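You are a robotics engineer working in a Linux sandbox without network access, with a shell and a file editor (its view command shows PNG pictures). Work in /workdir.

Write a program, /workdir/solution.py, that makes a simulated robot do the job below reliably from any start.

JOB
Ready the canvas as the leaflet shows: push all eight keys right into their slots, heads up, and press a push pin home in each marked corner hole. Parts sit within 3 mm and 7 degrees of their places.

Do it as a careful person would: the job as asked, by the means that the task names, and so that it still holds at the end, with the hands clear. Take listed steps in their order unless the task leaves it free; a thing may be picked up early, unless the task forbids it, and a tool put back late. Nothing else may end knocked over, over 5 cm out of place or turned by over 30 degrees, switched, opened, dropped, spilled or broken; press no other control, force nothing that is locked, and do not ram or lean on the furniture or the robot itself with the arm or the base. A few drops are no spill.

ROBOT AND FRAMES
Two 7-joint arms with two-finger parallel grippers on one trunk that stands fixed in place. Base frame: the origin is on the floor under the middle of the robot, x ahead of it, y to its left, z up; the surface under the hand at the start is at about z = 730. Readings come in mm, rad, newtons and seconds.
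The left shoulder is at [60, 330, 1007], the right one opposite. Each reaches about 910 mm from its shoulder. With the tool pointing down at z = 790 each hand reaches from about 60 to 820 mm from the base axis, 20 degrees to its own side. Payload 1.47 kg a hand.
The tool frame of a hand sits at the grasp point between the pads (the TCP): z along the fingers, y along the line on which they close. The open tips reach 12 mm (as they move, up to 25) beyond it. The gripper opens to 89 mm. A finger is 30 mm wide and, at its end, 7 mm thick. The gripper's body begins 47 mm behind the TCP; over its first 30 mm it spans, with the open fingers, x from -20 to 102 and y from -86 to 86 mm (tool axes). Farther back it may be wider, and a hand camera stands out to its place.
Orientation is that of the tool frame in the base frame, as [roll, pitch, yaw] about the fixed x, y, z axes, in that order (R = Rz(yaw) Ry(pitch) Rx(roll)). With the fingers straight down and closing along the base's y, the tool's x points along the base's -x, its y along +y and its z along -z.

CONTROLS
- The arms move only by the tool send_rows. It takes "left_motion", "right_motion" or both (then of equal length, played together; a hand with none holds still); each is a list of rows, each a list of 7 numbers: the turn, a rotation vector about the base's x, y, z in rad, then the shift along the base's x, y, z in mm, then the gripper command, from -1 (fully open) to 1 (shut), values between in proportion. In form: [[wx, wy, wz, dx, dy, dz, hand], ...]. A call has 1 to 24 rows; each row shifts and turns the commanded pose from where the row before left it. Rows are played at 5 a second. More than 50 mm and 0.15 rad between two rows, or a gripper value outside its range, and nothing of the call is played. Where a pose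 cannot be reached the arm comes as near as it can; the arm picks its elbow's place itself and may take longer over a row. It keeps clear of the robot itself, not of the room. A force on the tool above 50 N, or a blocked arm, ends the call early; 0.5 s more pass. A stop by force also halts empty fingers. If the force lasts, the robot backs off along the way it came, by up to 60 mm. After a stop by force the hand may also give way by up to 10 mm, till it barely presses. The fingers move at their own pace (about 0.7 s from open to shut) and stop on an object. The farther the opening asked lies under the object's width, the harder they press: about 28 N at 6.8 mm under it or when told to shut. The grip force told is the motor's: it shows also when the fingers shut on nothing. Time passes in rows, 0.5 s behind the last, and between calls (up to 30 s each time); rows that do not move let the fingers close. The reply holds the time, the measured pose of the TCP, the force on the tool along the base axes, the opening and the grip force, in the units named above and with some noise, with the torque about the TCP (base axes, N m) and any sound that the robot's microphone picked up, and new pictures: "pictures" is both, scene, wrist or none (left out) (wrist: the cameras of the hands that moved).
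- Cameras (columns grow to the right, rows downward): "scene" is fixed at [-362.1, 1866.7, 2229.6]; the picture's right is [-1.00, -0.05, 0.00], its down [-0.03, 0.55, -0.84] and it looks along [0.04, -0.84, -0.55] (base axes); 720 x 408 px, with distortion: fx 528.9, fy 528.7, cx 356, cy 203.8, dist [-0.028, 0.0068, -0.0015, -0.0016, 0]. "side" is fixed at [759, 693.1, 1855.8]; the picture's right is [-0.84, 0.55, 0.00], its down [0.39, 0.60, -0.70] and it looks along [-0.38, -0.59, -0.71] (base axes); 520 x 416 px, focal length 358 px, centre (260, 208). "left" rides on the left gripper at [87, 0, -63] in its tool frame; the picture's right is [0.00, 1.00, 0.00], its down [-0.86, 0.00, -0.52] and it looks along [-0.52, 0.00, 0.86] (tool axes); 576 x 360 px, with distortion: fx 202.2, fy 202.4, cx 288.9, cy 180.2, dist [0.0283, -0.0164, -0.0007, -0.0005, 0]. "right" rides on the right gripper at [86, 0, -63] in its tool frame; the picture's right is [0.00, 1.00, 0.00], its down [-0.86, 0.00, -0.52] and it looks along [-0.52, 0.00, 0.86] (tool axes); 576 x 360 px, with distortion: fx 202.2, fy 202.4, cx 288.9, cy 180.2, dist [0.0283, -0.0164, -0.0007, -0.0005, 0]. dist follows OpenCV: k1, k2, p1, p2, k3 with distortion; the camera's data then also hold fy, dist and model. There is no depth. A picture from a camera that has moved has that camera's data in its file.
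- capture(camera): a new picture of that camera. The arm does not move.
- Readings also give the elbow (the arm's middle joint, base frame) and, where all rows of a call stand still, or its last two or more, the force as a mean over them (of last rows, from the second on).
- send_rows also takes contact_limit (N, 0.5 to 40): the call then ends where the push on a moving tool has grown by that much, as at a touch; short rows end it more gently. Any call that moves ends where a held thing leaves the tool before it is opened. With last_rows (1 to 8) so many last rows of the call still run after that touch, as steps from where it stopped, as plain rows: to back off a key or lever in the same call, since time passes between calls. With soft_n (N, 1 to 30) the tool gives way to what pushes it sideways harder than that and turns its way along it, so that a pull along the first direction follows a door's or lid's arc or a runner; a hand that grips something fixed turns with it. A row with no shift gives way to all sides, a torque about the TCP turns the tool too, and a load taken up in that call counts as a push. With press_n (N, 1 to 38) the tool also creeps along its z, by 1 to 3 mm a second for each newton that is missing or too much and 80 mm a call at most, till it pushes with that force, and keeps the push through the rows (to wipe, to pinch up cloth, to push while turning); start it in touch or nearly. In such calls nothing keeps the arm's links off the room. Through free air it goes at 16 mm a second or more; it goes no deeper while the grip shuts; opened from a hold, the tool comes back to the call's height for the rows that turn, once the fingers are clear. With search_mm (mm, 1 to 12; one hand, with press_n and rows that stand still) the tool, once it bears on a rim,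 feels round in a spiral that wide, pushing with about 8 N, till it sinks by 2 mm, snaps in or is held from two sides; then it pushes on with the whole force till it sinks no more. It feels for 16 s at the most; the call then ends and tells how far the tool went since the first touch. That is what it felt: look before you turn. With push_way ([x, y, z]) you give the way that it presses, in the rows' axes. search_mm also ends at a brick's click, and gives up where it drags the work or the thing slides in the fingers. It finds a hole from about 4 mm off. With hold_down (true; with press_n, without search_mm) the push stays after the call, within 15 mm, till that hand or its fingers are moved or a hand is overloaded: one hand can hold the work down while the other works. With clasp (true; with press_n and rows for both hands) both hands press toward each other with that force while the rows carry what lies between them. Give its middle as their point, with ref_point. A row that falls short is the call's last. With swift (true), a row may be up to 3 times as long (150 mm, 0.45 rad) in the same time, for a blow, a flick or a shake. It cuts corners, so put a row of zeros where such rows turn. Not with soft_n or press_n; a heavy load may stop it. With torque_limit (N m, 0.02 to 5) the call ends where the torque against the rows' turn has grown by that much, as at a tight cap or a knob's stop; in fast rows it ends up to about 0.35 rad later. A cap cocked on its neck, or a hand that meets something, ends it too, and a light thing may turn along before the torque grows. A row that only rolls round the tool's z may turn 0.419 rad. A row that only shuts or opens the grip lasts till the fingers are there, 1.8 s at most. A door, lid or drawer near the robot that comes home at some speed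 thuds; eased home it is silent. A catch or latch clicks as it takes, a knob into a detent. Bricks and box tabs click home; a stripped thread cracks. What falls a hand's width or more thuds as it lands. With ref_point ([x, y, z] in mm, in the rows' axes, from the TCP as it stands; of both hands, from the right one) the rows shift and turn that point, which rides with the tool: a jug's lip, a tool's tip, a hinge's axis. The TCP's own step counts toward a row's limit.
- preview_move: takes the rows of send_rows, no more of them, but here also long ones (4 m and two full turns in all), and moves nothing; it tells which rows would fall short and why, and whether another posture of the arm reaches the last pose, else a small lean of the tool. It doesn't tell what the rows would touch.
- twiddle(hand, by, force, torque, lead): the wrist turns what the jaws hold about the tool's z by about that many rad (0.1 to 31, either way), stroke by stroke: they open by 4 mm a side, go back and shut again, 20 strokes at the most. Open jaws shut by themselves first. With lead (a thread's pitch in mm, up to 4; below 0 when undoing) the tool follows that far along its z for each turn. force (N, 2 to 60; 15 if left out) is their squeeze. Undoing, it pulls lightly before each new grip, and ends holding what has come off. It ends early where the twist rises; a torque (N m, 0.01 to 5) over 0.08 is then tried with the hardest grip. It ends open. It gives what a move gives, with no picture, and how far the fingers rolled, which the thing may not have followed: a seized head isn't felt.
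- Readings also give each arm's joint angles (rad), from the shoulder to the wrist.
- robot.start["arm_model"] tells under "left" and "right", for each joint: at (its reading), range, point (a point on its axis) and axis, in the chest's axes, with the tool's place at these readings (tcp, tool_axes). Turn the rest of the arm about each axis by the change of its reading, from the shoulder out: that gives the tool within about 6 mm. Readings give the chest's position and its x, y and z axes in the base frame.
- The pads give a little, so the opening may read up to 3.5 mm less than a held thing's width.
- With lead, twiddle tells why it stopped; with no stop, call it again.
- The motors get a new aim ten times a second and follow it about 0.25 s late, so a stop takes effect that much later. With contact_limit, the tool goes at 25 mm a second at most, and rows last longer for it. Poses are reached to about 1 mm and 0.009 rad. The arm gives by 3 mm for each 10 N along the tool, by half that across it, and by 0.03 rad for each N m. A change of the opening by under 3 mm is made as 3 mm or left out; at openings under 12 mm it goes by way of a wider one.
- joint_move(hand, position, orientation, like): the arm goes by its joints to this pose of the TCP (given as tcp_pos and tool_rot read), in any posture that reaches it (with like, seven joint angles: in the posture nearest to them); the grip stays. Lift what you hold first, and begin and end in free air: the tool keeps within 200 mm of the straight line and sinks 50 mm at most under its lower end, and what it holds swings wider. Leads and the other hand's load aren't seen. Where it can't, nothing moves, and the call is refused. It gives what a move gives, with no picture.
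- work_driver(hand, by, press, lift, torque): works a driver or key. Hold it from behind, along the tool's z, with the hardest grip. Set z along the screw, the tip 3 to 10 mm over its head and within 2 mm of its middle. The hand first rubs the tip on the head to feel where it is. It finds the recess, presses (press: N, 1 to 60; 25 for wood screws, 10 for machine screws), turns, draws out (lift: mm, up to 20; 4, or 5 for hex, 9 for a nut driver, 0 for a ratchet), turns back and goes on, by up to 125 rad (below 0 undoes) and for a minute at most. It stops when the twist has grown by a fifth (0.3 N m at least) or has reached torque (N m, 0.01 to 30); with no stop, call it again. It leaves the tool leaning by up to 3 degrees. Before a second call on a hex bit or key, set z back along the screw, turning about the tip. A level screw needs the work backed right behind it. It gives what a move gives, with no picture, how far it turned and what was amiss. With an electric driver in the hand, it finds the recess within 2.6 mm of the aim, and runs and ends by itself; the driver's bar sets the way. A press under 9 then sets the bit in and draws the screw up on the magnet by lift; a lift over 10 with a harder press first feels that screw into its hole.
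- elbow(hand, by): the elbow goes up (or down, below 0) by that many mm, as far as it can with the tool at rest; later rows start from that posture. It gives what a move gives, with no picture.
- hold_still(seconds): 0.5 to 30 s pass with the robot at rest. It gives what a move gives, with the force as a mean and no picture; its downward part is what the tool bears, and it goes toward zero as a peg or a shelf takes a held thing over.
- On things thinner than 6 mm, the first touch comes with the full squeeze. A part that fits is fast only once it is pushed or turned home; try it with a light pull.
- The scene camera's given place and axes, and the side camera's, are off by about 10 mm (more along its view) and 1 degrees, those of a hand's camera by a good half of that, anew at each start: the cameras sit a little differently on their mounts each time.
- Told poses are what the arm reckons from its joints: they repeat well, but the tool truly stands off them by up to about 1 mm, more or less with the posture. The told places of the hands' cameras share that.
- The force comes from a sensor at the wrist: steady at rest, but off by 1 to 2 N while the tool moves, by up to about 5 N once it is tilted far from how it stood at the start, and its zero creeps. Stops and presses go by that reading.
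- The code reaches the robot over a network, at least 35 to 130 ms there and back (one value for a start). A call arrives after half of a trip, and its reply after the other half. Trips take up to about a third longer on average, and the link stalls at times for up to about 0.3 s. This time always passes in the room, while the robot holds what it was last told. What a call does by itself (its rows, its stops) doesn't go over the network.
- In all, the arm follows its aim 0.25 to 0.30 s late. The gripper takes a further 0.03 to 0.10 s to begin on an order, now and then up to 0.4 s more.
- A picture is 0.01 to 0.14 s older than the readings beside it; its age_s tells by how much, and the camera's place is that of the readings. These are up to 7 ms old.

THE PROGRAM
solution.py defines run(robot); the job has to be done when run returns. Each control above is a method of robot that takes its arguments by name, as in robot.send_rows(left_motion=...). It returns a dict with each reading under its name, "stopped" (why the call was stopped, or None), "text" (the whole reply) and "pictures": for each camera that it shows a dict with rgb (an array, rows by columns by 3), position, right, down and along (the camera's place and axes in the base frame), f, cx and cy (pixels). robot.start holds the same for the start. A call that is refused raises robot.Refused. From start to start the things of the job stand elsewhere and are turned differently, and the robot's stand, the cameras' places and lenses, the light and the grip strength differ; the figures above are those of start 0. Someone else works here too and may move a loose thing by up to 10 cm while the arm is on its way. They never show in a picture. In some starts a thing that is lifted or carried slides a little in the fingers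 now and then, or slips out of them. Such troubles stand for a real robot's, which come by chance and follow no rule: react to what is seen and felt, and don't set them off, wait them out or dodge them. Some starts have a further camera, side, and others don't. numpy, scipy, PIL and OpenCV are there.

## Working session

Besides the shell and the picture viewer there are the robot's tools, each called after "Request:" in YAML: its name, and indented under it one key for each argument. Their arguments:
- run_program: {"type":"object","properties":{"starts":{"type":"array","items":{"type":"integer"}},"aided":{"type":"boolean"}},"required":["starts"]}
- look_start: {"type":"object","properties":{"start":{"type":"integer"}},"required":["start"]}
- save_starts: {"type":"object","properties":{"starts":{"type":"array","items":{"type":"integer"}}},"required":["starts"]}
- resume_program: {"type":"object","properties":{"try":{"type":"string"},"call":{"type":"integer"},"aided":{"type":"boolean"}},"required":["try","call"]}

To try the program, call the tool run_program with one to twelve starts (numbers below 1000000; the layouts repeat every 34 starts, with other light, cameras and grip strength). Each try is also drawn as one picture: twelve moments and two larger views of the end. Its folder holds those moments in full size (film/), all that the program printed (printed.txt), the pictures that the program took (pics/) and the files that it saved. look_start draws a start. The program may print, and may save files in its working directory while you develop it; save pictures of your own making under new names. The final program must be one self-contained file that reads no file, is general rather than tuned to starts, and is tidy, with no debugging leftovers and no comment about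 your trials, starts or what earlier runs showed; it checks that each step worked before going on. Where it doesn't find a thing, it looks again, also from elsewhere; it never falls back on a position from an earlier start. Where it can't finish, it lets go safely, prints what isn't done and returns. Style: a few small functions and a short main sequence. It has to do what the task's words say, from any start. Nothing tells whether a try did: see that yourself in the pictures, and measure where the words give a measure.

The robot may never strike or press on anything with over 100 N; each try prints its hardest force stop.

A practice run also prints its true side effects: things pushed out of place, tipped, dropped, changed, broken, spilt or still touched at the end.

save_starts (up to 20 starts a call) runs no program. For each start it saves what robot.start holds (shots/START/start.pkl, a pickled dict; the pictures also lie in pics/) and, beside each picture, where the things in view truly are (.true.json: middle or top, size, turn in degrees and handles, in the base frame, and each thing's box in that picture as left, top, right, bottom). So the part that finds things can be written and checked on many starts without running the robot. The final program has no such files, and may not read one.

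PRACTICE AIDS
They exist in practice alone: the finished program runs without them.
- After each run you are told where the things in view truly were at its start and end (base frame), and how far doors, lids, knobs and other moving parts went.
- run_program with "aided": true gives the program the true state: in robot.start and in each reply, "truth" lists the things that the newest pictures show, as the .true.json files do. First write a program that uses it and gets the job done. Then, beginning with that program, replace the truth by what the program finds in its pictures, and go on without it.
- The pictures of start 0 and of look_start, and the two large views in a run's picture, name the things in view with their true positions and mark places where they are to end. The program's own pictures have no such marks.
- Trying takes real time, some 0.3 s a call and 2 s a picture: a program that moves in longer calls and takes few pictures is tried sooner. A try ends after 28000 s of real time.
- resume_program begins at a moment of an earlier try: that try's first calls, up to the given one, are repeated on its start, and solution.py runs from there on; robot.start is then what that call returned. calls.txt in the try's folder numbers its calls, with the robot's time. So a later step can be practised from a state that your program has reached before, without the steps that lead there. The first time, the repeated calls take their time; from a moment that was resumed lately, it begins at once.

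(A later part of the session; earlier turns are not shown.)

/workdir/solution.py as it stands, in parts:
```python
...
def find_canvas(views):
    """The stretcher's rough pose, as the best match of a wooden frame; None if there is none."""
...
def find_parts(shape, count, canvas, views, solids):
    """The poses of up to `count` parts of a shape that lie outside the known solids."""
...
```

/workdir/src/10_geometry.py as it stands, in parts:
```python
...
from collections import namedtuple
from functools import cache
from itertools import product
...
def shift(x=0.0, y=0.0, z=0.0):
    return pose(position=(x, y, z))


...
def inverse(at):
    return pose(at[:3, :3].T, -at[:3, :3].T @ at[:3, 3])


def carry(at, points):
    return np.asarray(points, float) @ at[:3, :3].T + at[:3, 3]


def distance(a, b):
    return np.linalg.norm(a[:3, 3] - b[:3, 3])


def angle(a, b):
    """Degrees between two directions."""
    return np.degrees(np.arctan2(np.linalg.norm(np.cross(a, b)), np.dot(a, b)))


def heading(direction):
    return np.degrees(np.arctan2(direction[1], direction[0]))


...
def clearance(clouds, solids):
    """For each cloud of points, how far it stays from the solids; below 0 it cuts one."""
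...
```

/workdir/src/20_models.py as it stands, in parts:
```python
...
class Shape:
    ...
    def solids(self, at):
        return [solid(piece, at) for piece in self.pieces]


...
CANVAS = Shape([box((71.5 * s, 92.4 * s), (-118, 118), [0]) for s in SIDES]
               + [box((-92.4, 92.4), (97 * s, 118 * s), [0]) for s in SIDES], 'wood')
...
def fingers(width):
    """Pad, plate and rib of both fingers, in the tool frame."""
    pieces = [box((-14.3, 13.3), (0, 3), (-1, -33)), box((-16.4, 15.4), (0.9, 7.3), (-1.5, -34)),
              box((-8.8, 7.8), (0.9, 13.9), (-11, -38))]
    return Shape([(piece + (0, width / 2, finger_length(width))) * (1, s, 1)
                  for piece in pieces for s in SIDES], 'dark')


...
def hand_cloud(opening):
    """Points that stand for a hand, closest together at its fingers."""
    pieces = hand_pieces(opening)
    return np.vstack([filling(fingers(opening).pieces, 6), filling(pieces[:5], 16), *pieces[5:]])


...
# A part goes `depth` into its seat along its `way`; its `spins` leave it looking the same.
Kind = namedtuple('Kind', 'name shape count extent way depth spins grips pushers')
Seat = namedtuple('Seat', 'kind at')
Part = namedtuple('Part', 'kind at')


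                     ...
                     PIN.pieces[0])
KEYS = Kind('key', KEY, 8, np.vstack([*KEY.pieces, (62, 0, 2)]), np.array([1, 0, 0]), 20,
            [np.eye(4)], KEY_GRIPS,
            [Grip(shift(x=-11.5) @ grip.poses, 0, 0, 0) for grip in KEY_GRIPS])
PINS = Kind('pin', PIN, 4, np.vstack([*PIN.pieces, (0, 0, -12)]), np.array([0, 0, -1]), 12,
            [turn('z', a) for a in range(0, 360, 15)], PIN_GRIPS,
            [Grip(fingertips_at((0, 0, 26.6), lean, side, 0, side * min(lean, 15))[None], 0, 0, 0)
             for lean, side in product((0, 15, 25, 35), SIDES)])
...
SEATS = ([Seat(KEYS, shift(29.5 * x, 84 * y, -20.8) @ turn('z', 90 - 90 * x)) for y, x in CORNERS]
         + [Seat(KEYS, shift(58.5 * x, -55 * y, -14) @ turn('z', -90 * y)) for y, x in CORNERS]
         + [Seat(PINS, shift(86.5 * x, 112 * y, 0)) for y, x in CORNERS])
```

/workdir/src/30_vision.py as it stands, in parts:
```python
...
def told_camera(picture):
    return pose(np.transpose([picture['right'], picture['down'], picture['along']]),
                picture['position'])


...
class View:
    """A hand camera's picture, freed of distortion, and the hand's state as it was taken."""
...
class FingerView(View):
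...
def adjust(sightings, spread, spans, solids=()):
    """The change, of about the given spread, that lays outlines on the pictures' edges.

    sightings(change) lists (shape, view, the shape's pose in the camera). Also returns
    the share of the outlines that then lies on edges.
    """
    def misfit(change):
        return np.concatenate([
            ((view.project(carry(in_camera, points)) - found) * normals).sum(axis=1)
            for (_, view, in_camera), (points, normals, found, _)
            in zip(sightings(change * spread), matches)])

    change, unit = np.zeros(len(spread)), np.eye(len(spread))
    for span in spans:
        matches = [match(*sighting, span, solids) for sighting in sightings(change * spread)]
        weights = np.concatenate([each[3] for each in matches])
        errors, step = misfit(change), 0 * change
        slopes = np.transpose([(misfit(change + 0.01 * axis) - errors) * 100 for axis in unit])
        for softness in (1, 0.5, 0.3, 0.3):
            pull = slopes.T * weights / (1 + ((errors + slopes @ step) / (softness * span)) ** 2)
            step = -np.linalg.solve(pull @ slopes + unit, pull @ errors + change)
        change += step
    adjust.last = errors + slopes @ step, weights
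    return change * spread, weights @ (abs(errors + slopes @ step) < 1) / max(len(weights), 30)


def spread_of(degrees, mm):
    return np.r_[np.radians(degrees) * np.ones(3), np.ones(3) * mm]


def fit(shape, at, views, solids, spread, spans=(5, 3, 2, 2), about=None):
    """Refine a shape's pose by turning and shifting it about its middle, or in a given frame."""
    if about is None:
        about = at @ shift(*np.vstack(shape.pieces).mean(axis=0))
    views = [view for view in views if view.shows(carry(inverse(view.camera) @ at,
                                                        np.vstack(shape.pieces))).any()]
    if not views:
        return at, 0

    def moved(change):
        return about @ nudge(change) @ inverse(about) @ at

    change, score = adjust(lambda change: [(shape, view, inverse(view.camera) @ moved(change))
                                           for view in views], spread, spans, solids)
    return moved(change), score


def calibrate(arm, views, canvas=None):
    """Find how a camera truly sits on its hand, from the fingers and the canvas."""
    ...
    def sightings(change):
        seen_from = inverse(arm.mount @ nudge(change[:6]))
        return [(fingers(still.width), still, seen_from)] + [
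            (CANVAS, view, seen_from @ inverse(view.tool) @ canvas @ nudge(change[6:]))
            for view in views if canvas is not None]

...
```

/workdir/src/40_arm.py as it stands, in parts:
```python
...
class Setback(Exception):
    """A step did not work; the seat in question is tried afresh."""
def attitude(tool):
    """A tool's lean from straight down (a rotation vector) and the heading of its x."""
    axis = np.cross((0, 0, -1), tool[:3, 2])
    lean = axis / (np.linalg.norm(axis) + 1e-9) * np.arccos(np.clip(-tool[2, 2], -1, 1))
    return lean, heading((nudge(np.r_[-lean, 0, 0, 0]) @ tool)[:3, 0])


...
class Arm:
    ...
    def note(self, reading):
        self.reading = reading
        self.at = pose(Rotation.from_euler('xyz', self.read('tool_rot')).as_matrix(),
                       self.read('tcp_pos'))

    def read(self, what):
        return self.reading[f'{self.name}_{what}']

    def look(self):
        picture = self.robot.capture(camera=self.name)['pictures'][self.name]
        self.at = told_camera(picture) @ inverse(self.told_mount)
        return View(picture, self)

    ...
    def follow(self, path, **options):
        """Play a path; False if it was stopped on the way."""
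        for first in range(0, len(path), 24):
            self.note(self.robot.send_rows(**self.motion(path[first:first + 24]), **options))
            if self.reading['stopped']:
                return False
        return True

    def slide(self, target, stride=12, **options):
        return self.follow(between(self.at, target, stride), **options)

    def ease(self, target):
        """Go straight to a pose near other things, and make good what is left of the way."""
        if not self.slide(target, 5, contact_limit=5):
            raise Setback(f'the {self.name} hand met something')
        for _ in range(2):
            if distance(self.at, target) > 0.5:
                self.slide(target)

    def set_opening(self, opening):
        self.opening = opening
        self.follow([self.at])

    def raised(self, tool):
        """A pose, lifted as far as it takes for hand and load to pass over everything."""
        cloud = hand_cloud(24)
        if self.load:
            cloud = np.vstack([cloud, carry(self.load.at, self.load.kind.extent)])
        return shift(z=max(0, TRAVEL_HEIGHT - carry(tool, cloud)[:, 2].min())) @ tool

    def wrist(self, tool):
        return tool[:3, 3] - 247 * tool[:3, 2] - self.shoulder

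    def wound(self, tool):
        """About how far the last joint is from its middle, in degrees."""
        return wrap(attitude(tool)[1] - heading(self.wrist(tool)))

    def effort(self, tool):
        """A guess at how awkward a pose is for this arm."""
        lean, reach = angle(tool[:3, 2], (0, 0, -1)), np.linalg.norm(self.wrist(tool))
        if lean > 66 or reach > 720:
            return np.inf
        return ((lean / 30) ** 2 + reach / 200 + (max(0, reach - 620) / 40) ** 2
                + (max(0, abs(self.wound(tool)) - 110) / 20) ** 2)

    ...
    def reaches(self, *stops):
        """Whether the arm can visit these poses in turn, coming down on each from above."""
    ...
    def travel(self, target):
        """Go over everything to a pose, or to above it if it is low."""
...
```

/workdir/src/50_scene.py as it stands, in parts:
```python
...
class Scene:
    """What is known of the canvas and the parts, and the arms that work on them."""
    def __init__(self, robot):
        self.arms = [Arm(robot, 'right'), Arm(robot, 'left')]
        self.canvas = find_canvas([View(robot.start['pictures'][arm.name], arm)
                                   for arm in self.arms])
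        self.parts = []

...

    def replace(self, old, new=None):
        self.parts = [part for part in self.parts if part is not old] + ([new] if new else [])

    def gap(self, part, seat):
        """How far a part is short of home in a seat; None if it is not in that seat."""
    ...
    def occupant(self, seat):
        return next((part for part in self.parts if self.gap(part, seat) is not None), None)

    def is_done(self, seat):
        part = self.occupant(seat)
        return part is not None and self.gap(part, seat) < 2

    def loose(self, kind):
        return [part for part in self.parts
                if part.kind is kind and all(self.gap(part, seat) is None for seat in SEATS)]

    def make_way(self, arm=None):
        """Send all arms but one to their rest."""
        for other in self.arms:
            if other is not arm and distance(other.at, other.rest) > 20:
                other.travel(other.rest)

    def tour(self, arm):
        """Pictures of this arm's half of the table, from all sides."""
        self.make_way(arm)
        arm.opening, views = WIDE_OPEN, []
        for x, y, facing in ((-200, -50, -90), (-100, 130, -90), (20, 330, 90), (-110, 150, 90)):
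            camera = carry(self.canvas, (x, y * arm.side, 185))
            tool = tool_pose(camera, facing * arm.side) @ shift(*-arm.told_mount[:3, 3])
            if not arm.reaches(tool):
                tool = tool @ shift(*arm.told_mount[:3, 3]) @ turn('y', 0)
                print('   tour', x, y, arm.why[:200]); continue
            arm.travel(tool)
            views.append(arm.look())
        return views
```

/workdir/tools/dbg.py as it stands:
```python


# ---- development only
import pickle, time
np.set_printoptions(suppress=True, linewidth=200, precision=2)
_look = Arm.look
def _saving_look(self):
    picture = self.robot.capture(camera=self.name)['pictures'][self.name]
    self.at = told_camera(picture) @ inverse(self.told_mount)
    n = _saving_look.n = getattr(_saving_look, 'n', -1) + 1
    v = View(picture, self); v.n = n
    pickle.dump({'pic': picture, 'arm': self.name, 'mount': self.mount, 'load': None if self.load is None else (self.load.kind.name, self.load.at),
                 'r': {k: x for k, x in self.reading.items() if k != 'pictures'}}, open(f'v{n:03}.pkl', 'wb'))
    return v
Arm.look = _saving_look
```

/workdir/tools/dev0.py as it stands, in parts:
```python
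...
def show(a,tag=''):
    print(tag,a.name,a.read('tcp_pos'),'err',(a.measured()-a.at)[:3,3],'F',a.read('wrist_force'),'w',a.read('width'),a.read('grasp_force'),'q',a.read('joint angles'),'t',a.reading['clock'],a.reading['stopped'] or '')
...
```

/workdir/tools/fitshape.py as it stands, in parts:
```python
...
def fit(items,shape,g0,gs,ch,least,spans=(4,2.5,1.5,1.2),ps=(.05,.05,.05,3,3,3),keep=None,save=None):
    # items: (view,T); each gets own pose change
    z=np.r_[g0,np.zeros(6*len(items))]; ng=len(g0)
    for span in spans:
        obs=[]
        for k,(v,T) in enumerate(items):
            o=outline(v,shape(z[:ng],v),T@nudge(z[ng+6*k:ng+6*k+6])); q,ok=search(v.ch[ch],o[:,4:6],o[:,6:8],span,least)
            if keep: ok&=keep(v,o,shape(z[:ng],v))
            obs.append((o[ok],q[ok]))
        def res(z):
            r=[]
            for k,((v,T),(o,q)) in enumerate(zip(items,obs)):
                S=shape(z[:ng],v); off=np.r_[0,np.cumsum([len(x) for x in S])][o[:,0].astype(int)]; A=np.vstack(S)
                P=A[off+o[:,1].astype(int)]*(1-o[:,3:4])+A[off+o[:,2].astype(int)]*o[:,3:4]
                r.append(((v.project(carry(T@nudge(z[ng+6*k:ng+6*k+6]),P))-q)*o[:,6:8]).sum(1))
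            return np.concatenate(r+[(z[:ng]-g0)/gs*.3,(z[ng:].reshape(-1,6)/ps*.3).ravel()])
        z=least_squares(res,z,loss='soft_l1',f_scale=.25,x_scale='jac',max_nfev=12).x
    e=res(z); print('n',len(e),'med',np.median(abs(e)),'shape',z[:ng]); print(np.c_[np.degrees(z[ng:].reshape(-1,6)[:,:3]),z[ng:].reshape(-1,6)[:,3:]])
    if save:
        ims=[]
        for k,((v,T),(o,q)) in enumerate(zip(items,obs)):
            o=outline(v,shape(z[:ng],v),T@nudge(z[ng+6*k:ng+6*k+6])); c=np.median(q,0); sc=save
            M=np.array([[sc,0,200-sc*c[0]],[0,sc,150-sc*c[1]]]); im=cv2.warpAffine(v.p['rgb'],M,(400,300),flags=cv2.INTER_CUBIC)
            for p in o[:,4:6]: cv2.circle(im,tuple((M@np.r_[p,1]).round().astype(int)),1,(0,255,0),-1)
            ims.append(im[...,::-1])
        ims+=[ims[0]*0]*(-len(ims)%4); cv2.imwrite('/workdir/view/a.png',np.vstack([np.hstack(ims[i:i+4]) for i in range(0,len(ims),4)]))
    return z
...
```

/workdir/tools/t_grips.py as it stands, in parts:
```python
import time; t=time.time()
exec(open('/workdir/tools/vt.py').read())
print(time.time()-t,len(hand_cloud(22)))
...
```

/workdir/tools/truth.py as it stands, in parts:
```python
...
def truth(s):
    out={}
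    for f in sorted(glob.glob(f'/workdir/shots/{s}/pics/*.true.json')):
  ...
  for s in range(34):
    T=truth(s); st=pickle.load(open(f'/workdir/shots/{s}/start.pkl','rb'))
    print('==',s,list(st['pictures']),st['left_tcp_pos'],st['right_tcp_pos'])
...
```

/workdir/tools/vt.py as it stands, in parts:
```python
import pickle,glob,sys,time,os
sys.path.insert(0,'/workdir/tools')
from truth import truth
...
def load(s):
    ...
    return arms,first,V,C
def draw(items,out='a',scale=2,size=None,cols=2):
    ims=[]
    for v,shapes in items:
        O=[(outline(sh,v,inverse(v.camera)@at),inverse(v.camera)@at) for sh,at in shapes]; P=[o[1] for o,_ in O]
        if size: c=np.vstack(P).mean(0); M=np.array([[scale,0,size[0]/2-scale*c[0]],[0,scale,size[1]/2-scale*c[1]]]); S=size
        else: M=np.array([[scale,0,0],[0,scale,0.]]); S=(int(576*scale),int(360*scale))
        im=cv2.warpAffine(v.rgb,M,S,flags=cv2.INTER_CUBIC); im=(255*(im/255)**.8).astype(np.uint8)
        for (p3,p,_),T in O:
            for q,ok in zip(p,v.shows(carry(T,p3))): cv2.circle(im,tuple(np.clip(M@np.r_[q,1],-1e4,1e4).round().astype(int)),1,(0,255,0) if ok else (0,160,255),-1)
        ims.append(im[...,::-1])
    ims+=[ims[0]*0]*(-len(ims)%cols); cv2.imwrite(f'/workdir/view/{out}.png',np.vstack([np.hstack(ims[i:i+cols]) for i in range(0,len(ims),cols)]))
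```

```bash
cd /workdir && python3 - <<'E'
s=open('src/50_scene.py').read()
i=s.index("            if not arm.reaches(tool):")
s=s[:i]+'''            if arm.reaches(tool):
                arm.travel(tool)
                views.append(arm.look())
        return views

    def survey(self):
        """Look the table over with both hands, and locate the canvas and every part anew."""
        tours = [self.tour(arm) for arm in self.arms]
        self.study(tours)

    def study(self, tours):
        views = sum(tours, [])
        fresh = [(arm, tour) for arm, tour in zip(self.arms, tours) if arm.mount is arm.told_mount]
        for arm, tour in fresh:
            calibrate(arm, tour)
        canvas = find_canvas(views)
        if canvas is None:
            raise Setback('the canvas is not to be seen')
        for arm, tour in fresh:
            calibrate(arm, tour, canvas)
        seated = [part for part in map(self.occupant, SEATS) if part]
        self.canvas, _ = fit(CANVAS, canvas, views, (), spread_of((0.05, 0.05, 2), 5), (8, 5, 3, 2, 2))
        self.parts = seated
        for part in seated:
            self.refit(part, views)
        for kind in (PINS, KEYS):
            missing = kind.count - sum(part.kind is kind for part in self.parts)
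            self.parts += [Part(kind, at) for at in find_parts(kind.shape, missing, self.canvas,
                                                               views, self.solids())]

    def refit(self, part, views, spread=spread_of(3, 2)):
        """Locate a part near where it is thought to be; it is forgotten if it isn't there."""
        at, score = fit(part.kind.shape, part.at, views, self.solids(but=part), spread)
        log(f'refit {part.kind.name} {score:.2f}', (at - part.at)[:3, 3], f'{angle(at[:3,2],part.at[:3,2]):.1f}')
        found = Part(part.kind, at) if score > 0.6 else None
        self.replace(part, found)
        return found

    def look_closely(self, arm):
        """A picture from over the canvas, by which the canvas's pose is brought up to date."""
        view = arm.look()
        at, score = fit(CANVAS, self.canvas, [view], (), spread_of((0.1, 0.1, 0.5), (2, 2, 0.5)))
        log(f'v{view.n} canvas {score:.2f}', (at - self.canvas)[:3, 3], f'{heading(at[:3,0]):.2f}')
        if score < 0.45:
            raise Setback('the canvas is not where it was')
        self.parts = [part if part in self.loose(part.kind) else
                      Part(part.kind, at @ inverse(self.canvas) @ part.at) for part in self.parts]
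        self.canvas = at
        return view
'''
s=s.replace('''        self.parts = [part if part in self.loose(part.kind) else
                      Part(part.kind, at @ inverse(self.canvas) @ part.at) for part in self.parts]
''','''        for part in filter(None, [self.occupant(seat) for seat in SEATS]):
            part.at = at @ inverse(self.canvas) @ part.at
''')
s=s.replace('''        found = Part(part.kind, at) if score > 0.6 else None
        self.replace(part, found)
        return found
''','''        part.at = at
        if score < 0.6:
            self.parts.remove(part)
        return score >= 0.6
''').replace('''    def replace(self, old, new=None):
        self.parts = [part for part in self.parts if part is not old] + ([new] if new else [])

''','').replace("        self.parts = seated\n","        self.parts = seated[:]\n")
open('src/50_scene.py','w').write(s)

s=open('src/20_models.py').read()
s=s.replace("Part = namedtuple('Part', 'kind at')\n",'''

class Part:
    def __init__(self, kind, at):
        self.kind, self.at = kind, at
''')
s=s.replace("'name shape count extent way depth spins grips pushers'","'name shape count extent way depth play spins grips pushers'")
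s=s.replace("np.array([1, 0, 0]), 20,\n","np.array([1, 0, 0]), 20, 0.5,\n").replace("np.array([0, 0, -1]), 12,\n","np.array([0, 0, -1]), 12, 3,\n")
open('src/20_models.py','w').write(s)

s=open('src/30_vision.py').read()
s=s.replace("about = at @ shift(*np.vstack(shape.pieces).mean(axis=0))","about = shift(*carry(at, np.vstack(shape.pieces).mean(axis=0)))")
s=s.replace('''            for (_, view, in_camera), (points, normals, found, _)
            in zip(sightings(change * spread), matches)])

    change, unit = np.zeros(len(spread)), np.eye(len(spread))
''','''            for (_, view, in_camera), (points, normals, found, _)
            in zip(sightings(change[1:] * spread), matches)]) + 0.3 * change[0]

    change, unit = np.zeros(len(spread) + 1), np.eye(len(spread) + 1)
''').replace("for sighting in sightings(change * spread)]","for sighting in sightings(change[1:] * spread)]").replace("return change * spread, weights","return change[1:] * spread, weights")
open('src/30_vision.py','w').write(s)

s=open('src/40_arm.py').read()
i=s.index("    def ease(self"); j=s.index("    def set_opening")
s=s[:i]+'''    def ease(self, target):
        """Go straight to a pose near other things, and make good what is left of the way."""
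        if self.slide(target, 5, contact_limit=5) and distance(self.at, target) > 0.4:
            self.slide(target)
        if distance(self.at, target) > 2.5:
            raise Setback(f'the {self.name} hand was held up')

    def rise(self):
        if not self.slide(self.raised(self.at), 5, contact_limit=8):
            raise Setback(f'the {self.name} hand was stopped as it rose')

'''+s[j:]
open('src/40_arm.py','w').write(s)
E
cat > src/60_work.py <<'E'


# ---------------------------------------------------------------- planning

# start and goal are the part's poses, hold is the tool's pose in the part's frame.
Plan = namedtuple('Plan', 'arm part opening width hold start goal')


def room(scene, part, places, holds, opening):
    """For each hold on a part, how far the hand stays from other things at all the places."""
    cloud = hand_cloud(opening)
    return clearance(np.array([np.vstack([carry(place @ hold, cloud) for place in places])
                               for hold in holds]), scene.solids(but=part))


def backed(kind, at, by):
    return at @ shift(*-by * kind.way)


def options(scene, starts, goals, grips):
    """All choices of arm, grip, start and goal that seem feasible, the easiest first."""
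    found = []
    for (a, arm), (g, grip) in product(enumerate(scene.arms), enumerate(grips)):
        fresh = distance(arm.at, arm.rest) < 20
        picks = [arm.effort(at @ grip.poses[0]) + grip.cost + 0.5 * fresh for _, at in starts]
        places = [arm.effort(at @ grip.poses[0]) for at in goals] or [0]
        ways = [[distance(at, goal) / 150 for goal in goals or [at]] for _, at in starts]
        costs = np.add.outer(picks, places) + ways
        found += [(costs[i, j] + scene.doubt * scene.dice.random(), a, g, i, j)
                  for i, j in np.argwhere(costs < 25)]
    return [option[1:] for option in sorted(found)]


def choose(scene, parts, goals, grips):
    """The easiest way to take hold of one of the parts and, if any, bring it to a goal."""
    kind = parts[0].kind
    starts = [(part, part.at @ spin) for part in parts for spin in kind.spins]
    goals = [goal @ spin for goal in goals for spin in kind.spins]

    @cache
    def free_at_start(g, i):
        part, at = starts[i]
        return room(scene, part, [at], grips[g].poses, grips[g].opening) > 1.5

    @cache
    def free_at_goal(g, j):
        places = [goals[j], backed(kind, goals[j], kind.depth + 4)]
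        return room(scene, None, places, grips[g].poses, grips[g].opening) > 3

    out_of_reach = set()
    for a, g, i, j in options(scene, starts, goals, grips):
        if (a, g, 'start', i) in out_of_reach or (a, g, 'goal', j) in out_of_reach:
            continue
        free = free_at_start(g, i)
        if goals and free.any():
            free = free & free_at_goal(g, j)
        if not free.any():
            continue
        arm, grip, (part, start) = scene.arms[a], grips[g], starts[i]
        hold, goal = grip.poses[free.argmax()], goals[j] if goals else None
        scene.make_way(arm)
        if not arm.reaches(start @ hold):
            out_of_reach.add((a, g, 'start', i)); log('   no start', describe(arm, start @ hold), arm.why[20:130])
        elif goals and not arm.reaches(start @ hold, goal @ hold):
            out_of_reach.add((a, g, 'goal', j)); log('   no goal', describe(arm, goal @ hold), arm.why[20:130])
        else:
            log('PLAN', arm.name, kind.name, f'#{free.argmax()}', describe(arm, start @ hold), '->', describe(arm, goal @ hold) if goals else '')
            return Plan(arm, part, grip.opening, grip.width, hold, start, goal)
        if len(out_of_reach) > 40:
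            break


# ---------------------------------------------------------------- working

PROBES = [(0, 0)] + [(1.6 * np.cos(a), 1.6 * np.sin(a)) for a in np.radians([0, 180, 60, 240, 120, 300])]


def pick_up(scene, plan):
    arm, part = plan.arm, plan.part
    arm.opening, part.at = plan.opening, plan.start
    arm.travel(part.at @ plan.hold @ shift(z=-50))
    if not scene.refit(part, [arm.look()], spread_of((1.5, 1.5, 5), (3, 3, 0.5))):
        raise Setback(f'a {part.kind.name} is not where it was')
    arm.ease(part.at @ plan.hold)
    arm.set_opening(0)
    log('gripped', arm.read('width'), (arm.at - part.at @ plan.hold)[:3, 3], arm.read('wrist_force'))
    if abs(arm.read('width') - plan.width) > 1.5:
        raise Setback(f'the grip on a {part.kind.name} failed')
    scene.parts.remove(part)
    arm.load, arm.source = Part(part.kind, inverse(plan.hold)), arm.at
    arm.rise()


def check_load(arm, view):
    """See how the part now sits between the fingers."""
    kind = arm.load.kind
    at, score = fit(kind.shape, view.tool @ arm.load.at, [view], (),
                    spread_of((kind.play, 8, kind.play), (2, 0.3, 2)), (10, 6, 4, 3, 2, 2),
                    about=view.tool @ shift(z=20))
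    d = inverse(view.tool) @ at @ inverse(arm.load.at)
    log(f'load {score:.2f} n {len(adjust.last[0])} rot', np.degrees(cv2.Rodrigues(d[:3, :3])[0][:, 0]), 'mid', carry(d, (0, 0, 20)) - (0, 0, 20),
        'tip', carry(at, kind.extent[-1]) - carry(view.tool @ arm.load.at, kind.extent[-1]))
    if score < 0.6:
        raise Setback(f'the {kind.name} has slipped')
    arm.load.at = inverse(view.tool) @ at


def let_go(scene, arm, opening):
    """Release the load where it is, and see from above how it has come to lie."""
    part = Part(arm.load.kind, arm.at @ arm.load.at)
    arm.set_opening(opening)
    arm.load = None
    scene.parts.append(part)
    arm.rise()
    return part


def insert(scene, plan):
    """Bring the held part into its seat; if it meets the rim, try just beside that."""
    arm, kind, seat = plan.arm, plan.part.kind, inverse(scene.canvas) @ plan.goal
    across = np.cross(kind.way, (0, 1, 0)), (0, 1, 0)
    for probe in PROBES:
        arm.travel(backed(kind, scene.canvas @ seat, kind.depth + 4) @ inverse(arm.load.at))
        check_load(arm, scene.look_closely(arm))
        home, hold = scene.canvas @ seat @ shift(*np.dot(probe, across)), inverse(arm.load.at)
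        entry = backed(kind, home, kind.depth + 4)
        if room(scene, None, [entry, backed(kind, home, 2)], [hold], plan.opening)[0] < 0.5:
            raise Setback(f'the {kind.name} has slipped too far')
        arm.travel(entry @ hold)
        arm.ease(entry @ hold)
        arm.slide(backed(kind, home, -2) @ hold, 1.5, contact_limit=4)
        off = (inverse(home) @ arm.at @ arm.load.at)[:3, 3]
        log('pushed', np.round(probe, 1), off, arm.read('wrist_force'), arm.read('width'), bool(arm.reading['stopped']))
        if -off @ kind.way < kind.depth - 4:
            return inspect(scene, arm, let_go(scene, arm, plan.opening))
        arm.slide(entry @ hold)
        arm.rise()
    raise Setback(f'the {kind.name} does not go in')


def inspect(scene, arm, part):
    if not scene.refit(part, [scene.look_closely(arm)]):
        raise Setback(f'the {part.kind.name} is not in its seat')
    log('gaps', [round(float(g), 1) for g in (scene.gap(part, seat) for seat in SEATS) if g is not None])


def press_home(scene, part):
    """Press a part the rest of its way with shut fingers, giving way to all sides."""
    kind, seated = part.kind, part.at
    part.at = backed(kind, seated, 4)
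    plan = choose(scene, [part], [], kind.pushers)
    part.at = seated
    if not plan:
        raise Setback(f'the {kind.name} cannot be pressed')
    arm, ready, way = plan.arm, plan.start @ plan.hold, (seated[:3, :3] @ kind.way)
    way = next(carry(scene.canvas @ seat.at, kind.way) - (scene.canvas @ seat.at)[:3, 3]
               for seat in SEATS if scene.gap(part, seat) is not None)
    arm.opening = 0
    arm.travel(ready)
    arm.ease(ready)
    for force, rows in ((8, 6), (24, 10), (1, 8)):
        arm.follow([arm.at] * rows, press_n=force, soft_n=1, push_way=way.tolist())
        log('press', force, (arm.at - ready)[:3, 3], arm.read('wrist_force'), arm.reading['stopped'] or '', [l for l in arm.reading['text'].split('\n') if 'heard' in l])
    part.at = shift(*way * (way @ (arm.at - ready)[:3, 3] - 4)) @ seated
    arm.slide(shift(*-6 * way) @ arm.at)
    arm.rise()
    inspect(scene, arm, part)


def supply(scene, seat):
    kind = seat.kind
    if not scene.loose(kind):
        raise Setback(f'no loose {kind.name} is to be seen')
    plan = choose(scene, scene.loose(kind), [scene.canvas @ seat.at], kind.grips)
    if not plan:
        raise Setback('no plan')
    pick_up(scene, plan)
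    insert(scene, plan)


def recover(scene):
    """Put back what a hand still holds, and lift the hands clear."""
    for arm in scene.arms:
        if arm.load and arm.read('width') > 4:
            with suppress(Setback, arm.robot.Refused):
                arm.rise()
                arm.travel(arm.source)
                arm.slide(arm.source, 5, contact_limit=4)
        if arm.opening == 0:
            arm.set_opening(round(arm.read('width')) + 14)
        arm.load = None
        arm.slide(arm.raised(arm.at))


def fill(scene, seat):
    for attempt in range(4):
        if scene.is_done(seat):
            return
        try:
            if scene.occupant(seat):
                press_home(scene, scene.occupant(seat))
            else:
                supply(scene, seat)
        except (Setback, scene.arms[0].robot.Refused) as reason:
            log('SETBACK', reason)
            recover(scene)
            scene.survey()
E
cat > src/70_main.py <<'E'


def run(robot):
    scene = Scene(robot)
    scene.survey()
    for k, seat in enumerate(SEATS):
        log('== seat', k)
        fill(scene, seat)
    scene.survey()
    scene.make_way()
    print('gaps', [None if scene.occupant(s) is None else round(float(scene.gap(scene.occupant(s), s)), 1) for s in SEATS])
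E
sed -i 's/^from functools import cache/from contextlib import suppress\nfrom functools import cache/' src/10_geometry.py
sed -i 's/^        self.parts = \[\]$/        self.parts, self.doubt, self.dice = [], 0, np.random.default_rng(0)/' src/50_scene.py
cat >> tools/dbg.py <<'E'
find_parts.log = []
_LOG = open('log.txt', 'w') if __name__ != 'offline' else None
_clock = [0]
_note = Arm.note
def _noting(self, reading):
    _note(self, reading); _clock[0] = reading['clock']
Arm.note = _noting
def log(*a):
    print(f'{_clock[0]:5.0f}', *a, file=_LOG, flush=True)
def describe(arm, tool):
    lean, facing = attitude(tool); z = tool[:3, 2]
    return f'{tool[:3,3].round()} lean {np.degrees(np.linalg.norm(lean)):.0f}@{heading(-z):.0f} camz {tool[2,0]:.1f} w {arm.wound(tool):.0f} r {np.linalg.norm(arm.wrist(tool)):.0f}'
E
cat > tools/build.sh <<'E'
cd /workdir; cat src/[1-6]*.py tools/dbg.py ${1:-src/70_main.py} > solution.py; cd /tmp && python3 -c "exec(open('/workdir/solution.py').read())"
E
cat > tools/off.py <<'E'
# offline harness with the whole program
import pickle,glob,sys,time,os
sys.path.insert(0,'/workdir/tools')
from truth import truth
__name__='offline'
for f in sorted(glob.glob('/workdir/src/[1-6]*.py'))+['/workdir/tools/dbg.py']: exec(compile(open(f).read(),f,'exec'))
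_src=open('/workdir/tools/vt.py').read(); exec(_src[_src.index('def draw'):])
class FakeRobot:
    Refused=RuntimeError
    def __init__(s,start): s.start=start
def run_dir(s): return sorted(glob.glob(f'/workdir/runs/*_start{s}'))[-1]
def view_of(sc,f,mount=False):
    d=pickle.load(open(f,'rb')); a=[x for x in sc.arms if x.name==d.get('arm','right' if os.path.basename(f)[0]=='r' else 'left')][0]
    a.note(d['r']); a.at=told_camera(d['pic'])@inverse(a.told_mount)
    if mount: a.mount=d['mount']
    v=View(d['pic'],a); v.d=d; v.n=os.path.basename(f)[1:4]; return v
def scene_of(s,d=None,study=True):
    d=d or run_dir(s); p=d+'/start.pkl'
    sc=Scene(FakeRobot(pickle.load(open(p if os.path.exists(p) else f'/workdir/shots/{s%34}/start.pkl','rb'))))
    fs=sorted(glob.glob(d+'/v*.pkl'))[:8] or [f'{d}/{h}{k}.pkl' for h in 'rl' for k in range(4)]
    sc.views=[view_of(sc,f) for f in fs]
    if study: sc.study([sc.views[:4],sc.views[4:]])
    return sc
E
cat > tools/t_study.py <<'E'
exec(open('/workdir/tools/off.py').read())
out={}
for s in map(int,sys.argv[1:]):
    find_parts.log=[]; sc=scene_of(s); T=truth(s%34); e=[]
    for k,name,c in ((PINS,'push pin',(0,0,8)),(KEYS,'canvas key',(29,0,7))):
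        P=np.array([t['centre'] for t in T if t['name']==name]); e.append(max(min(np.linalg.norm(P-carry(p.at,c),axis=1)) for p in sc.parts if p.kind is k))
    s_=sorted(l[2][0] for l in find_parts.log if l[2])
    print(s,s%34,len(sc.parts),'err',np.round(e,1),'scores',s_[:4],'tilts',[round(angle(p.at[:3,2],(0,0,1))) for p in sc.parts if p.at[2,2]<.995],flush=True)
    pickle.dump((sc.canvas,[(p.kind.name,p.at) for p in sc.parts]),open(f'/workdir/view/layout{s%34}.pkl','wb'))
E
(python3 tools/t_study.py 69 72 76 78 80 82 83 84 85 87 91 92 > /tmp/a.txt 2>&1 &) ; python3 tools/t_study.py 34 36 37 40 43 47 52 55 56 61 63 64; sleep 5; cat /tmp/a.txt
```

```text
34 0 12 err [0.4 1. ] scores [0.92, 0.94, 0.95, 0.95] tilts [96, 68, 95]
36 2 12 err [1.4 1.5] scores [0.96, 0.97, 0.99, 0.99] tilts [68, 92]
37 3 12 err [2.  2.2] scores [0.9, 0.93, 0.93, 0.93] tilts [67, 121]
40 6 12 err [1.5 1. ] scores [0.87, 0.93, 0.94, 0.96] tilts [122, 94, 120]
43 9 12 err [1.7 1.1] scores [0.91, 0.91, 0.93, 0.93] tilts [97, 96, 106]
47 13 12 err [1.3 1.6] scores [0.89, 0.91, 0.93, 0.96] tilts [93, 179]
52 18 12 err [1.5 1.3] scores [0.96, 0.97, 0.98, 0.98] tilts [121, 68, 93]
55 21 12 err [0.8 1.1] scores [0.92, 0.96, 0.96, 0.96] tilts [96, 96, 20]
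56 22 12 err [1.7 1.9] scores [0.81, 0.85, 0.9, 0.94] tilts [95, 109, 93]
61 27 12 err [1.  0.6] scores [0.88, 0.89, 0.92, 0.95] tilts [92, 94, 90]
63 29 12 err [1.6 1.4] scores [0.91, 0.93, 0.94, 0.94] tilts [95, 93, 106]
64 30 12 err [1.2 1.8] scores [0.24, 0.26, 0.42, 0.43] tilts [121, 95, 96, 92]
69 1 12 err [1.6 1.3] scores [0.87, 0.91, 0.92, 0.92] tilts [66, 109]
72 4 12 err [1.1 1.2] scores [0.93, 0.94, 0.96, 0.97] tilts [68]
76 8 12 err [1.1 1.1] scores [0.84, 0.86, 0.87, 0.87] tilts [121, 95]
78 10 12 err [0.9 1.8] scores [0.88, 0.9, 0.91, 0.91] tilts [92]
80 12 12 err [1.5 1.6] scores [0.94, 0.95, 0.95, 0.97] tilts [121, 96, 93]
82 14 12 err [2.  2.4] scores [0.76, 0.84, 0.85, 0.87] tilts [94, 96]
83 15 12 err [1.5 1.9] scores [0.89, 0.94, 0.94, 0.96] tilts [68, 96]
84 16 12 err [1.4 1.9] scores [0.81, 0.85, 0.87, 0.88] tilts [94, 67, 94]
85 17 12 err [0.9 1.5] scores [0.95, 0.96, 0.96, 0.96] tilts [95, 94]
87 19 12 err [0.6 1.3] scores [0.95, 0.97, 0.97, 0.98] tilts [96, 122]
91 23 12 err [2.  2.1] scores [0.81, 0.83, 0.85, 0.87] tilts [95, 121]
92 24 12 err [1.2 1.9] scores [0.8, 0.8, 0.83, 0.86] tilts [95, 98]
```

```bash
cd /workdir && bash tools/build.sh
```

```text
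(no output)
```

Request:
run_program:
  starts: [102,109]

```text
start 102: the program ran to its end; ended at 2813 s after 1863 calls; force stops 0; side effects: cv pin1 on the floor; picture: runs/012_start102/film.png
truly, at the start (base frame, mm): canvas key middle [501.0, 233.0, 748.0], turned -94.0 degrees; canvas key middle [501.0, -193.0, 748.0], turned 93.0 degrees; canvas key middle [554.0, 233.0, 748.0], turned -85.0 degrees; canvas key middle [555.0, -193.0, 748.0], turned 88.0 degrees; canvas key middle [611.0, 233.0, 748.0], turned -94.0 degrees; canvas key middle [611.0, -193.0, 748.0], turned 93.0 degrees; canvas key middle [664.0, 233.0, 748.0], turned -85.0 degrees; canvas key middle [665.0, -193.0, 748.0], turned 88.0 degrees; push pin middle [453.0, 135.0, 751.0], turned -173.0 degrees; push pin middle [423.0, 68.0, 743.0], turned 156.0 degrees; push pin middle [475.0, -10.0, 764.0], turned -90.0 degrees; push pin middle [409.0, -103.0, 740.0], turned -126.0 degrees; deep canvas middle [630.0, 20.0, 759.0], turned -90.0 degrees; canvas parts board middle [600.0, 20.0, 743.0], turned -90.0 degrees
truly, at the end (base frame, mm): canvas key middle [691.0, 86.0, 763.0], turned -1.0 degrees; canvas key middle [689.0, -82.0, 763.0], turned -1.0 degrees; canvas key middle [574.0, 87.0, 763.0], turned 179.0 degrees; canvas key middle [572.0, -80.0, 763.0], turned -179.0 degrees; canvas key middle [688.0, -82.0, 769.0], turned -89.0 degrees; canvas key middle [690.0, 86.0, 769.0], turned 89.0 degrees; canvas key middle [573.0, -80.0, 769.0], turned -91.0 degrees; canvas key middle [574.0, 87.0, 769.0], turned 89.0 degrees; push pin middle [455.0, 122.0, 752.0], turned -175.0 degrees; push pin middle [256.0, 12.0, 11.0], turned -90.0 degrees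; push pin middle [719.0, 114.0, 785.0], turned -66.0 degrees; push pin middle [409.0, -103.0, 740.0], turned -126.0 degrees; purple poured coaster middle [665.0, -705.0, 734.0], turned -86.0 degrees
gaps [None, None, None, None, None, None, None, None, 0.9, None, None, None]

start 109: the program ran to its end; ended at 3186 s after 1983 calls; force stops 0; side effects: none; picture: runs/012_start109/film.png
truly, at the start (base frame, mm): canvas key middle [351.0, 183.0, 748.0], turned -94.0 degrees; canvas key middle [351.0, -243.0, 748.0], turned 93.0 degrees; canvas key middle [404.0, 183.0, 748.0], turned -85.0 degrees; canvas key middle [404.0, -243.0, 748.0], turned 88.0 degrees; canvas key middle [461.0, 183.0, 748.0], turned -94.0 degrees; canvas key middle [461.0, -243.0, 748.0], turned 93.0 degrees; canvas key middle [514.0, 183.0, 748.0], turned -85.0 degrees; canvas key middle [514.0, -243.0, 748.0], turned 88.0 degrees; push pin middle [293.0, 83.0, 751.0], turned -149.0 degrees; push pin middle [325.0, 0.0, 764.0], turned -90.0 degrees; push pin middle [325.0, -60.0, 764.0], turned -90.0 degrees; push pin middle [273.0, -128.0, 743.0], turned 132.0 degrees; deep canvas middle [480.0, -30.0, 759.0], turned -90.0 degrees; canvas parts board middle [450.0, -30.0, 743.0], turned -90.0 degrees; canvas leaflet middle [755.0, -161.0, 863.0], turned -97.0 degrees
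truly, at the end (base frame, mm): canvas key middle [422.0, 53.0, 763.0], turned -180.0 degrees; canvas key middle [351.0, -243.0, 748.0], turned 93.0 degrees; canvas key middle [538.0, 54.0, 763.0], turned 0.0 degrees; canvas key middle [421.0, -115.0, 769.0], turned -90.0 degrees; canvas key middle [538.0, -115.0, 763.0], turned 0.0 degrees; canvas key middle [539.0, 53.0, 769.0], turned 90.0 degrees; canvas key middle [422.0, -115.0, 763.0], turned -180.0 degrees; canvas key middle [519.0, -194.0, 748.0], turned 58.0 degrees; push pin middle [293.0, 83.0, 752.0], turned -149.0 degrees; push pin middle [325.0, 0.0, 764.0], turned -90.0 degrees; push pin middle [325.0, -60.0, 764.0], turned -90.0 degrees; push pin middle [567.0, -143.0, 785.0], turned 90.0 degrees; purple poured coaster middle [515.0, -755.0, 734.0], turned -86.0 degrees
gaps [None, None, None, None, None, None, None, None, None, None, None, None]
```

```bash
cd /workdir; head -70 runs/012_start102/log.txt | cut -c1-190; wc -l runs/012*/log.txt
```

```text
   44 == seat 0
   44 PLAN left key #7 [497. 262. 770.] lean 0@160 camz 0.0 w 5 r 441 -> [660.  98. 786.] lean 0@-111 camz 0.0 w 111 r 643
   55 refit key 1.00 [-0.52 -0.3   0.07] 0.2
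   61 gripped 7.9 [0.04 0.33 0.7 ] [-0.1, -0.2, 1.1]
   68 v9 canvas 0.94 [ 0.41 -0.49  0.32] 0.06
   68 load 1.00 n 115 rot [-0.18  0.78 -0.04] mid [ 1.31  0.03 -0.33] tip [0.04 1.45 0.6 ]
   78 pushed [0 0] [ 1.04 -0.92 -0.32] [-0.6, -0.2, 0.1] 7.9 True
   82 v10 canvas 0.96 [ 0.55 -0.21 -0.75] -0.04
   82 refit key 1.00 [-1.17  0.86 -0.57] 1.4
   82 gaps [0.1]
   82 == seat 1
   82 PLAN left key #21 [557. 262. 772.] lean 10@-173 camz 0.2 w 14 r 462 -> [602.  99. 788.] lean 10@90 camz 0.2 w -71 r 574
   86 refit key 1.00 [-0.51  0.04 -0.03] 0.4
   92 gripped 7.9 [-0.52  0.15  0.28] [-0.1, -0.1, 0.6]
  100 v12 canvas 0.74 [ 0.71 -0.35  1.  ] 0.01
  100 load 1.00 n 73 rot [-0.12  1.12 -0.11] mid [ 1.4   0.07 -0.46] tip [-0.11 -1.59  0.68]
  108 pushed [0 0] [-14.79   0.64  -0.42] [-0.2, 0.1, 0.0] 7.9 True
  112 v13 canvas 0.81 [-2.23  0.61 -0.19] 0.19
  112 refit key 0.66 [-2.04 -4.81 -2.73] 2.2
  112 gaps []
  112 SETBACK no plan
  158 refit key 0.61 [ 0.42 -0.9   0.25] 1.6
  158 PLAN left key #21 [617. 262. 774.] lean 12@178 camz 0.2 w 4 r 510 -> [600.  99. 788.] lean 10@90 camz 0.2 w -71 r 573
  176 refit key 1.00 [ 0.02 -1.18  0.03] 0.6
  182 gripped 7.9 [ 0.69 -0.13  0.61] [0.0, -0.3, 1.9]
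  190 v23 canvas 0.75 [ 0.39 -0.37 -0.09] 0.17
  190 load 1.00 n 64 rot [-0.21 -1.12  0.19] mid [0.39 0.   0.62] tip [ 0.   -0.05 -0.19]
  195 SETBACK the left hand was held up
  253 refit key 0.68 [-0.17  1.46 -1.33] 1.0
  253 PLAN left key #22 [621.  96. 774.] lean 1@4 camz 0.0 w -66 r 613 -> [600.  96. 787.] lean 0@-64 camz -0.0 w -66 r 589
  272 refit key 0.88 [-0.19 -0.78  0.05] 0.1
  278 gripped 7.9 [ 0.15 -0.46 -0.5 ] [0.2, -0.7, 0.6]
  282 v33 canvas 0.83 [-0.09 -0.39  0.57] 0.21
  282 load 1.00 n 79 rot [ 0.24  0.23 -0.28] mid [ 0.02  0.01 -0.54] tip [-0.01 -0.35  0.24]
  292 pushed [0 0] [-0.25 -0.25 -1.09] [0.6, -0.3, -1.3] 7.9 True
  296 v34 canvas 0.87 [0.06 0.15 0.02] 0.21
  296 refit key 0.59 [-0.24 -1.18 -0.03] 0.6
  296 SETBACK the key is not in its seat
  343 refit key 0.55 [ 0.53  1.15 -0.5 ] 3.1
  343 == seat 2
  364 PLAN right key #10 [ 498. -223.  772.] lean 10@2 camz -0.2 w -10 r 493 -> [659. -59. 787.] lean 10@-90 camz -0.2 w -111 r 642
  368 refit key 1.00 [-0.85  0.47 -0.1 ] 0.3
  374 gripped 7.9 [0.39 0.23 0.77] [-0.4, 0.0, 5.8]
  382 v44 canvas 0.90 [-0.33 -1.4  -0.16] 0.19
  382 load 1.00 n 114 rot [ 0.21 -1.07 -0.21] mid [ 0.13 -0.16  0.46] tip [ 0.23  0.3  -0.37]
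  392 pushed [0 0] [ 1.73  0.65 -0.97] [-0.9, 1.1, 0.2] 7.9 True
  396 v45 canvas 0.89 [0.93 0.35 0.13] 0.25
  396 refit key 0.98 [-1.57 -1.35 -1.08] 0.8
  396 gaps [-0.2]
  396 == seat 3
  396 PLAN right key #21 [ 559. -222.  773.] lean 10@179 camz 0.2 w -15 r 471 -> [601. -60. 789.] lean 10@-90 camz 0.2 w 67 r 587
  400 refit key 1.00 [-0.04  0.03  0.02] 0.3
  406 gripped 7.9 [-0.19  0.04 -0.07] [-0.4, -0.1, 0.8]
  414 v47 canvas 0.75 [-0.23  2.06  0.33] 0.33
  414 load 0.99 n 79 rot [ 0.12 -0.29 -0.08] mid [-0.59 -0.01 -0.19] tip [-0.01 -0.77  0.23]
  423 pushed [0 0] [1.63 0.26 0.1 ] [2.3, -1.9, -1.1] 7.9 False
  427 v48 canvas 0.85 [-0.43 -0.51 -0.43] -0.07
  427 refit key 0.46 [ 1.28  1.51 -0.83] 1.0
  427 SETBACK the key is not in its seat
  466 refit key 0.77 [ 1.24 -0.6  -0.41] 1.3
  487 PLAN right key #21 [ 617. -222.  772.] lean 11@-172 camz 0.2 w -8 r 522 -> [600. -58. 788.] lean 10@-90 camz 0.2 w 67 r 587
  491 refit key 1.00 [-0.35 -0.79  0.15] 0.6
  497 gripped 7.9 [ 0.39 -0.09 -0.12] [-0.1, -0.2, 0.4]
  505 v58 canvas 0.79 [-0.19 -0.48  0.28] -0.14
  505 load 1.00 n 78 rot [-0.02  0.14  0.03] mid [-0.67 -0.01 -0.16] tip [-0.02 -0.61  0.  ]
  510 SETBACK the right hand was held up
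  564 refit key 0.70 [0.13 0.55 0.03] 2.1
  587 PLAN right key #21 [ 618. -218.  772.] lean 11@-178 camz 0.2 w -9 r 525 -> [600. -58. 788.] lean 10@-90 camz 0.2 w 67 r 587
  591 refit key 1.00 [-0.99 -0.53 -0.07] 0.3
  597 gripped 7.9 [0.54 0.55 0.36] [-0.4, 0.3, 2.9]
  232 runs/012_start102/log.txt
  212 runs/012_start109/log.txt
  444 total
```

```bash
cd /workdir && cat > tools/show.py <<'E'
# show.py start scale n n n ... : saved views, with fitted canvas and seats
exec(open('/workdir/tools/off.py').read())
s=sys.argv[1]; d=s if '/' in s else run_dir(int(s)); s=int(d.split('start')[-1].strip('/')); sc=scene_of(s,d,False); ims=[]
for n in sys.argv[3:]:
    v=view_of(sc,f'{d}/v{int(n):03}.pkl',True); im=cv2.resize(v.rgb,None,fx=float(sys.argv[2]),fy=float(sys.argv[2]),interpolation=cv2.INTER_CUBIC)[...,::-1].copy()
    im=(255*(im/255)**.8).astype(np.uint8); cv2.putText(im,n,(5,20),0,.7,(0,255,0),2); ims.append(im)
cols=2 if float(sys.argv[2])>1 else 3
ims+=[ims[0]*0]*(-len(ims)%cols); cv2.imwrite('/workdir/view/a.png',np.vstack([np.hstack(ims[i:i+cols]) for i in range(0,len(ims),cols)]))
E
python3 tools/show.py 102 1.4 9 10 12 13 47 48
```

```text
(no output)
```

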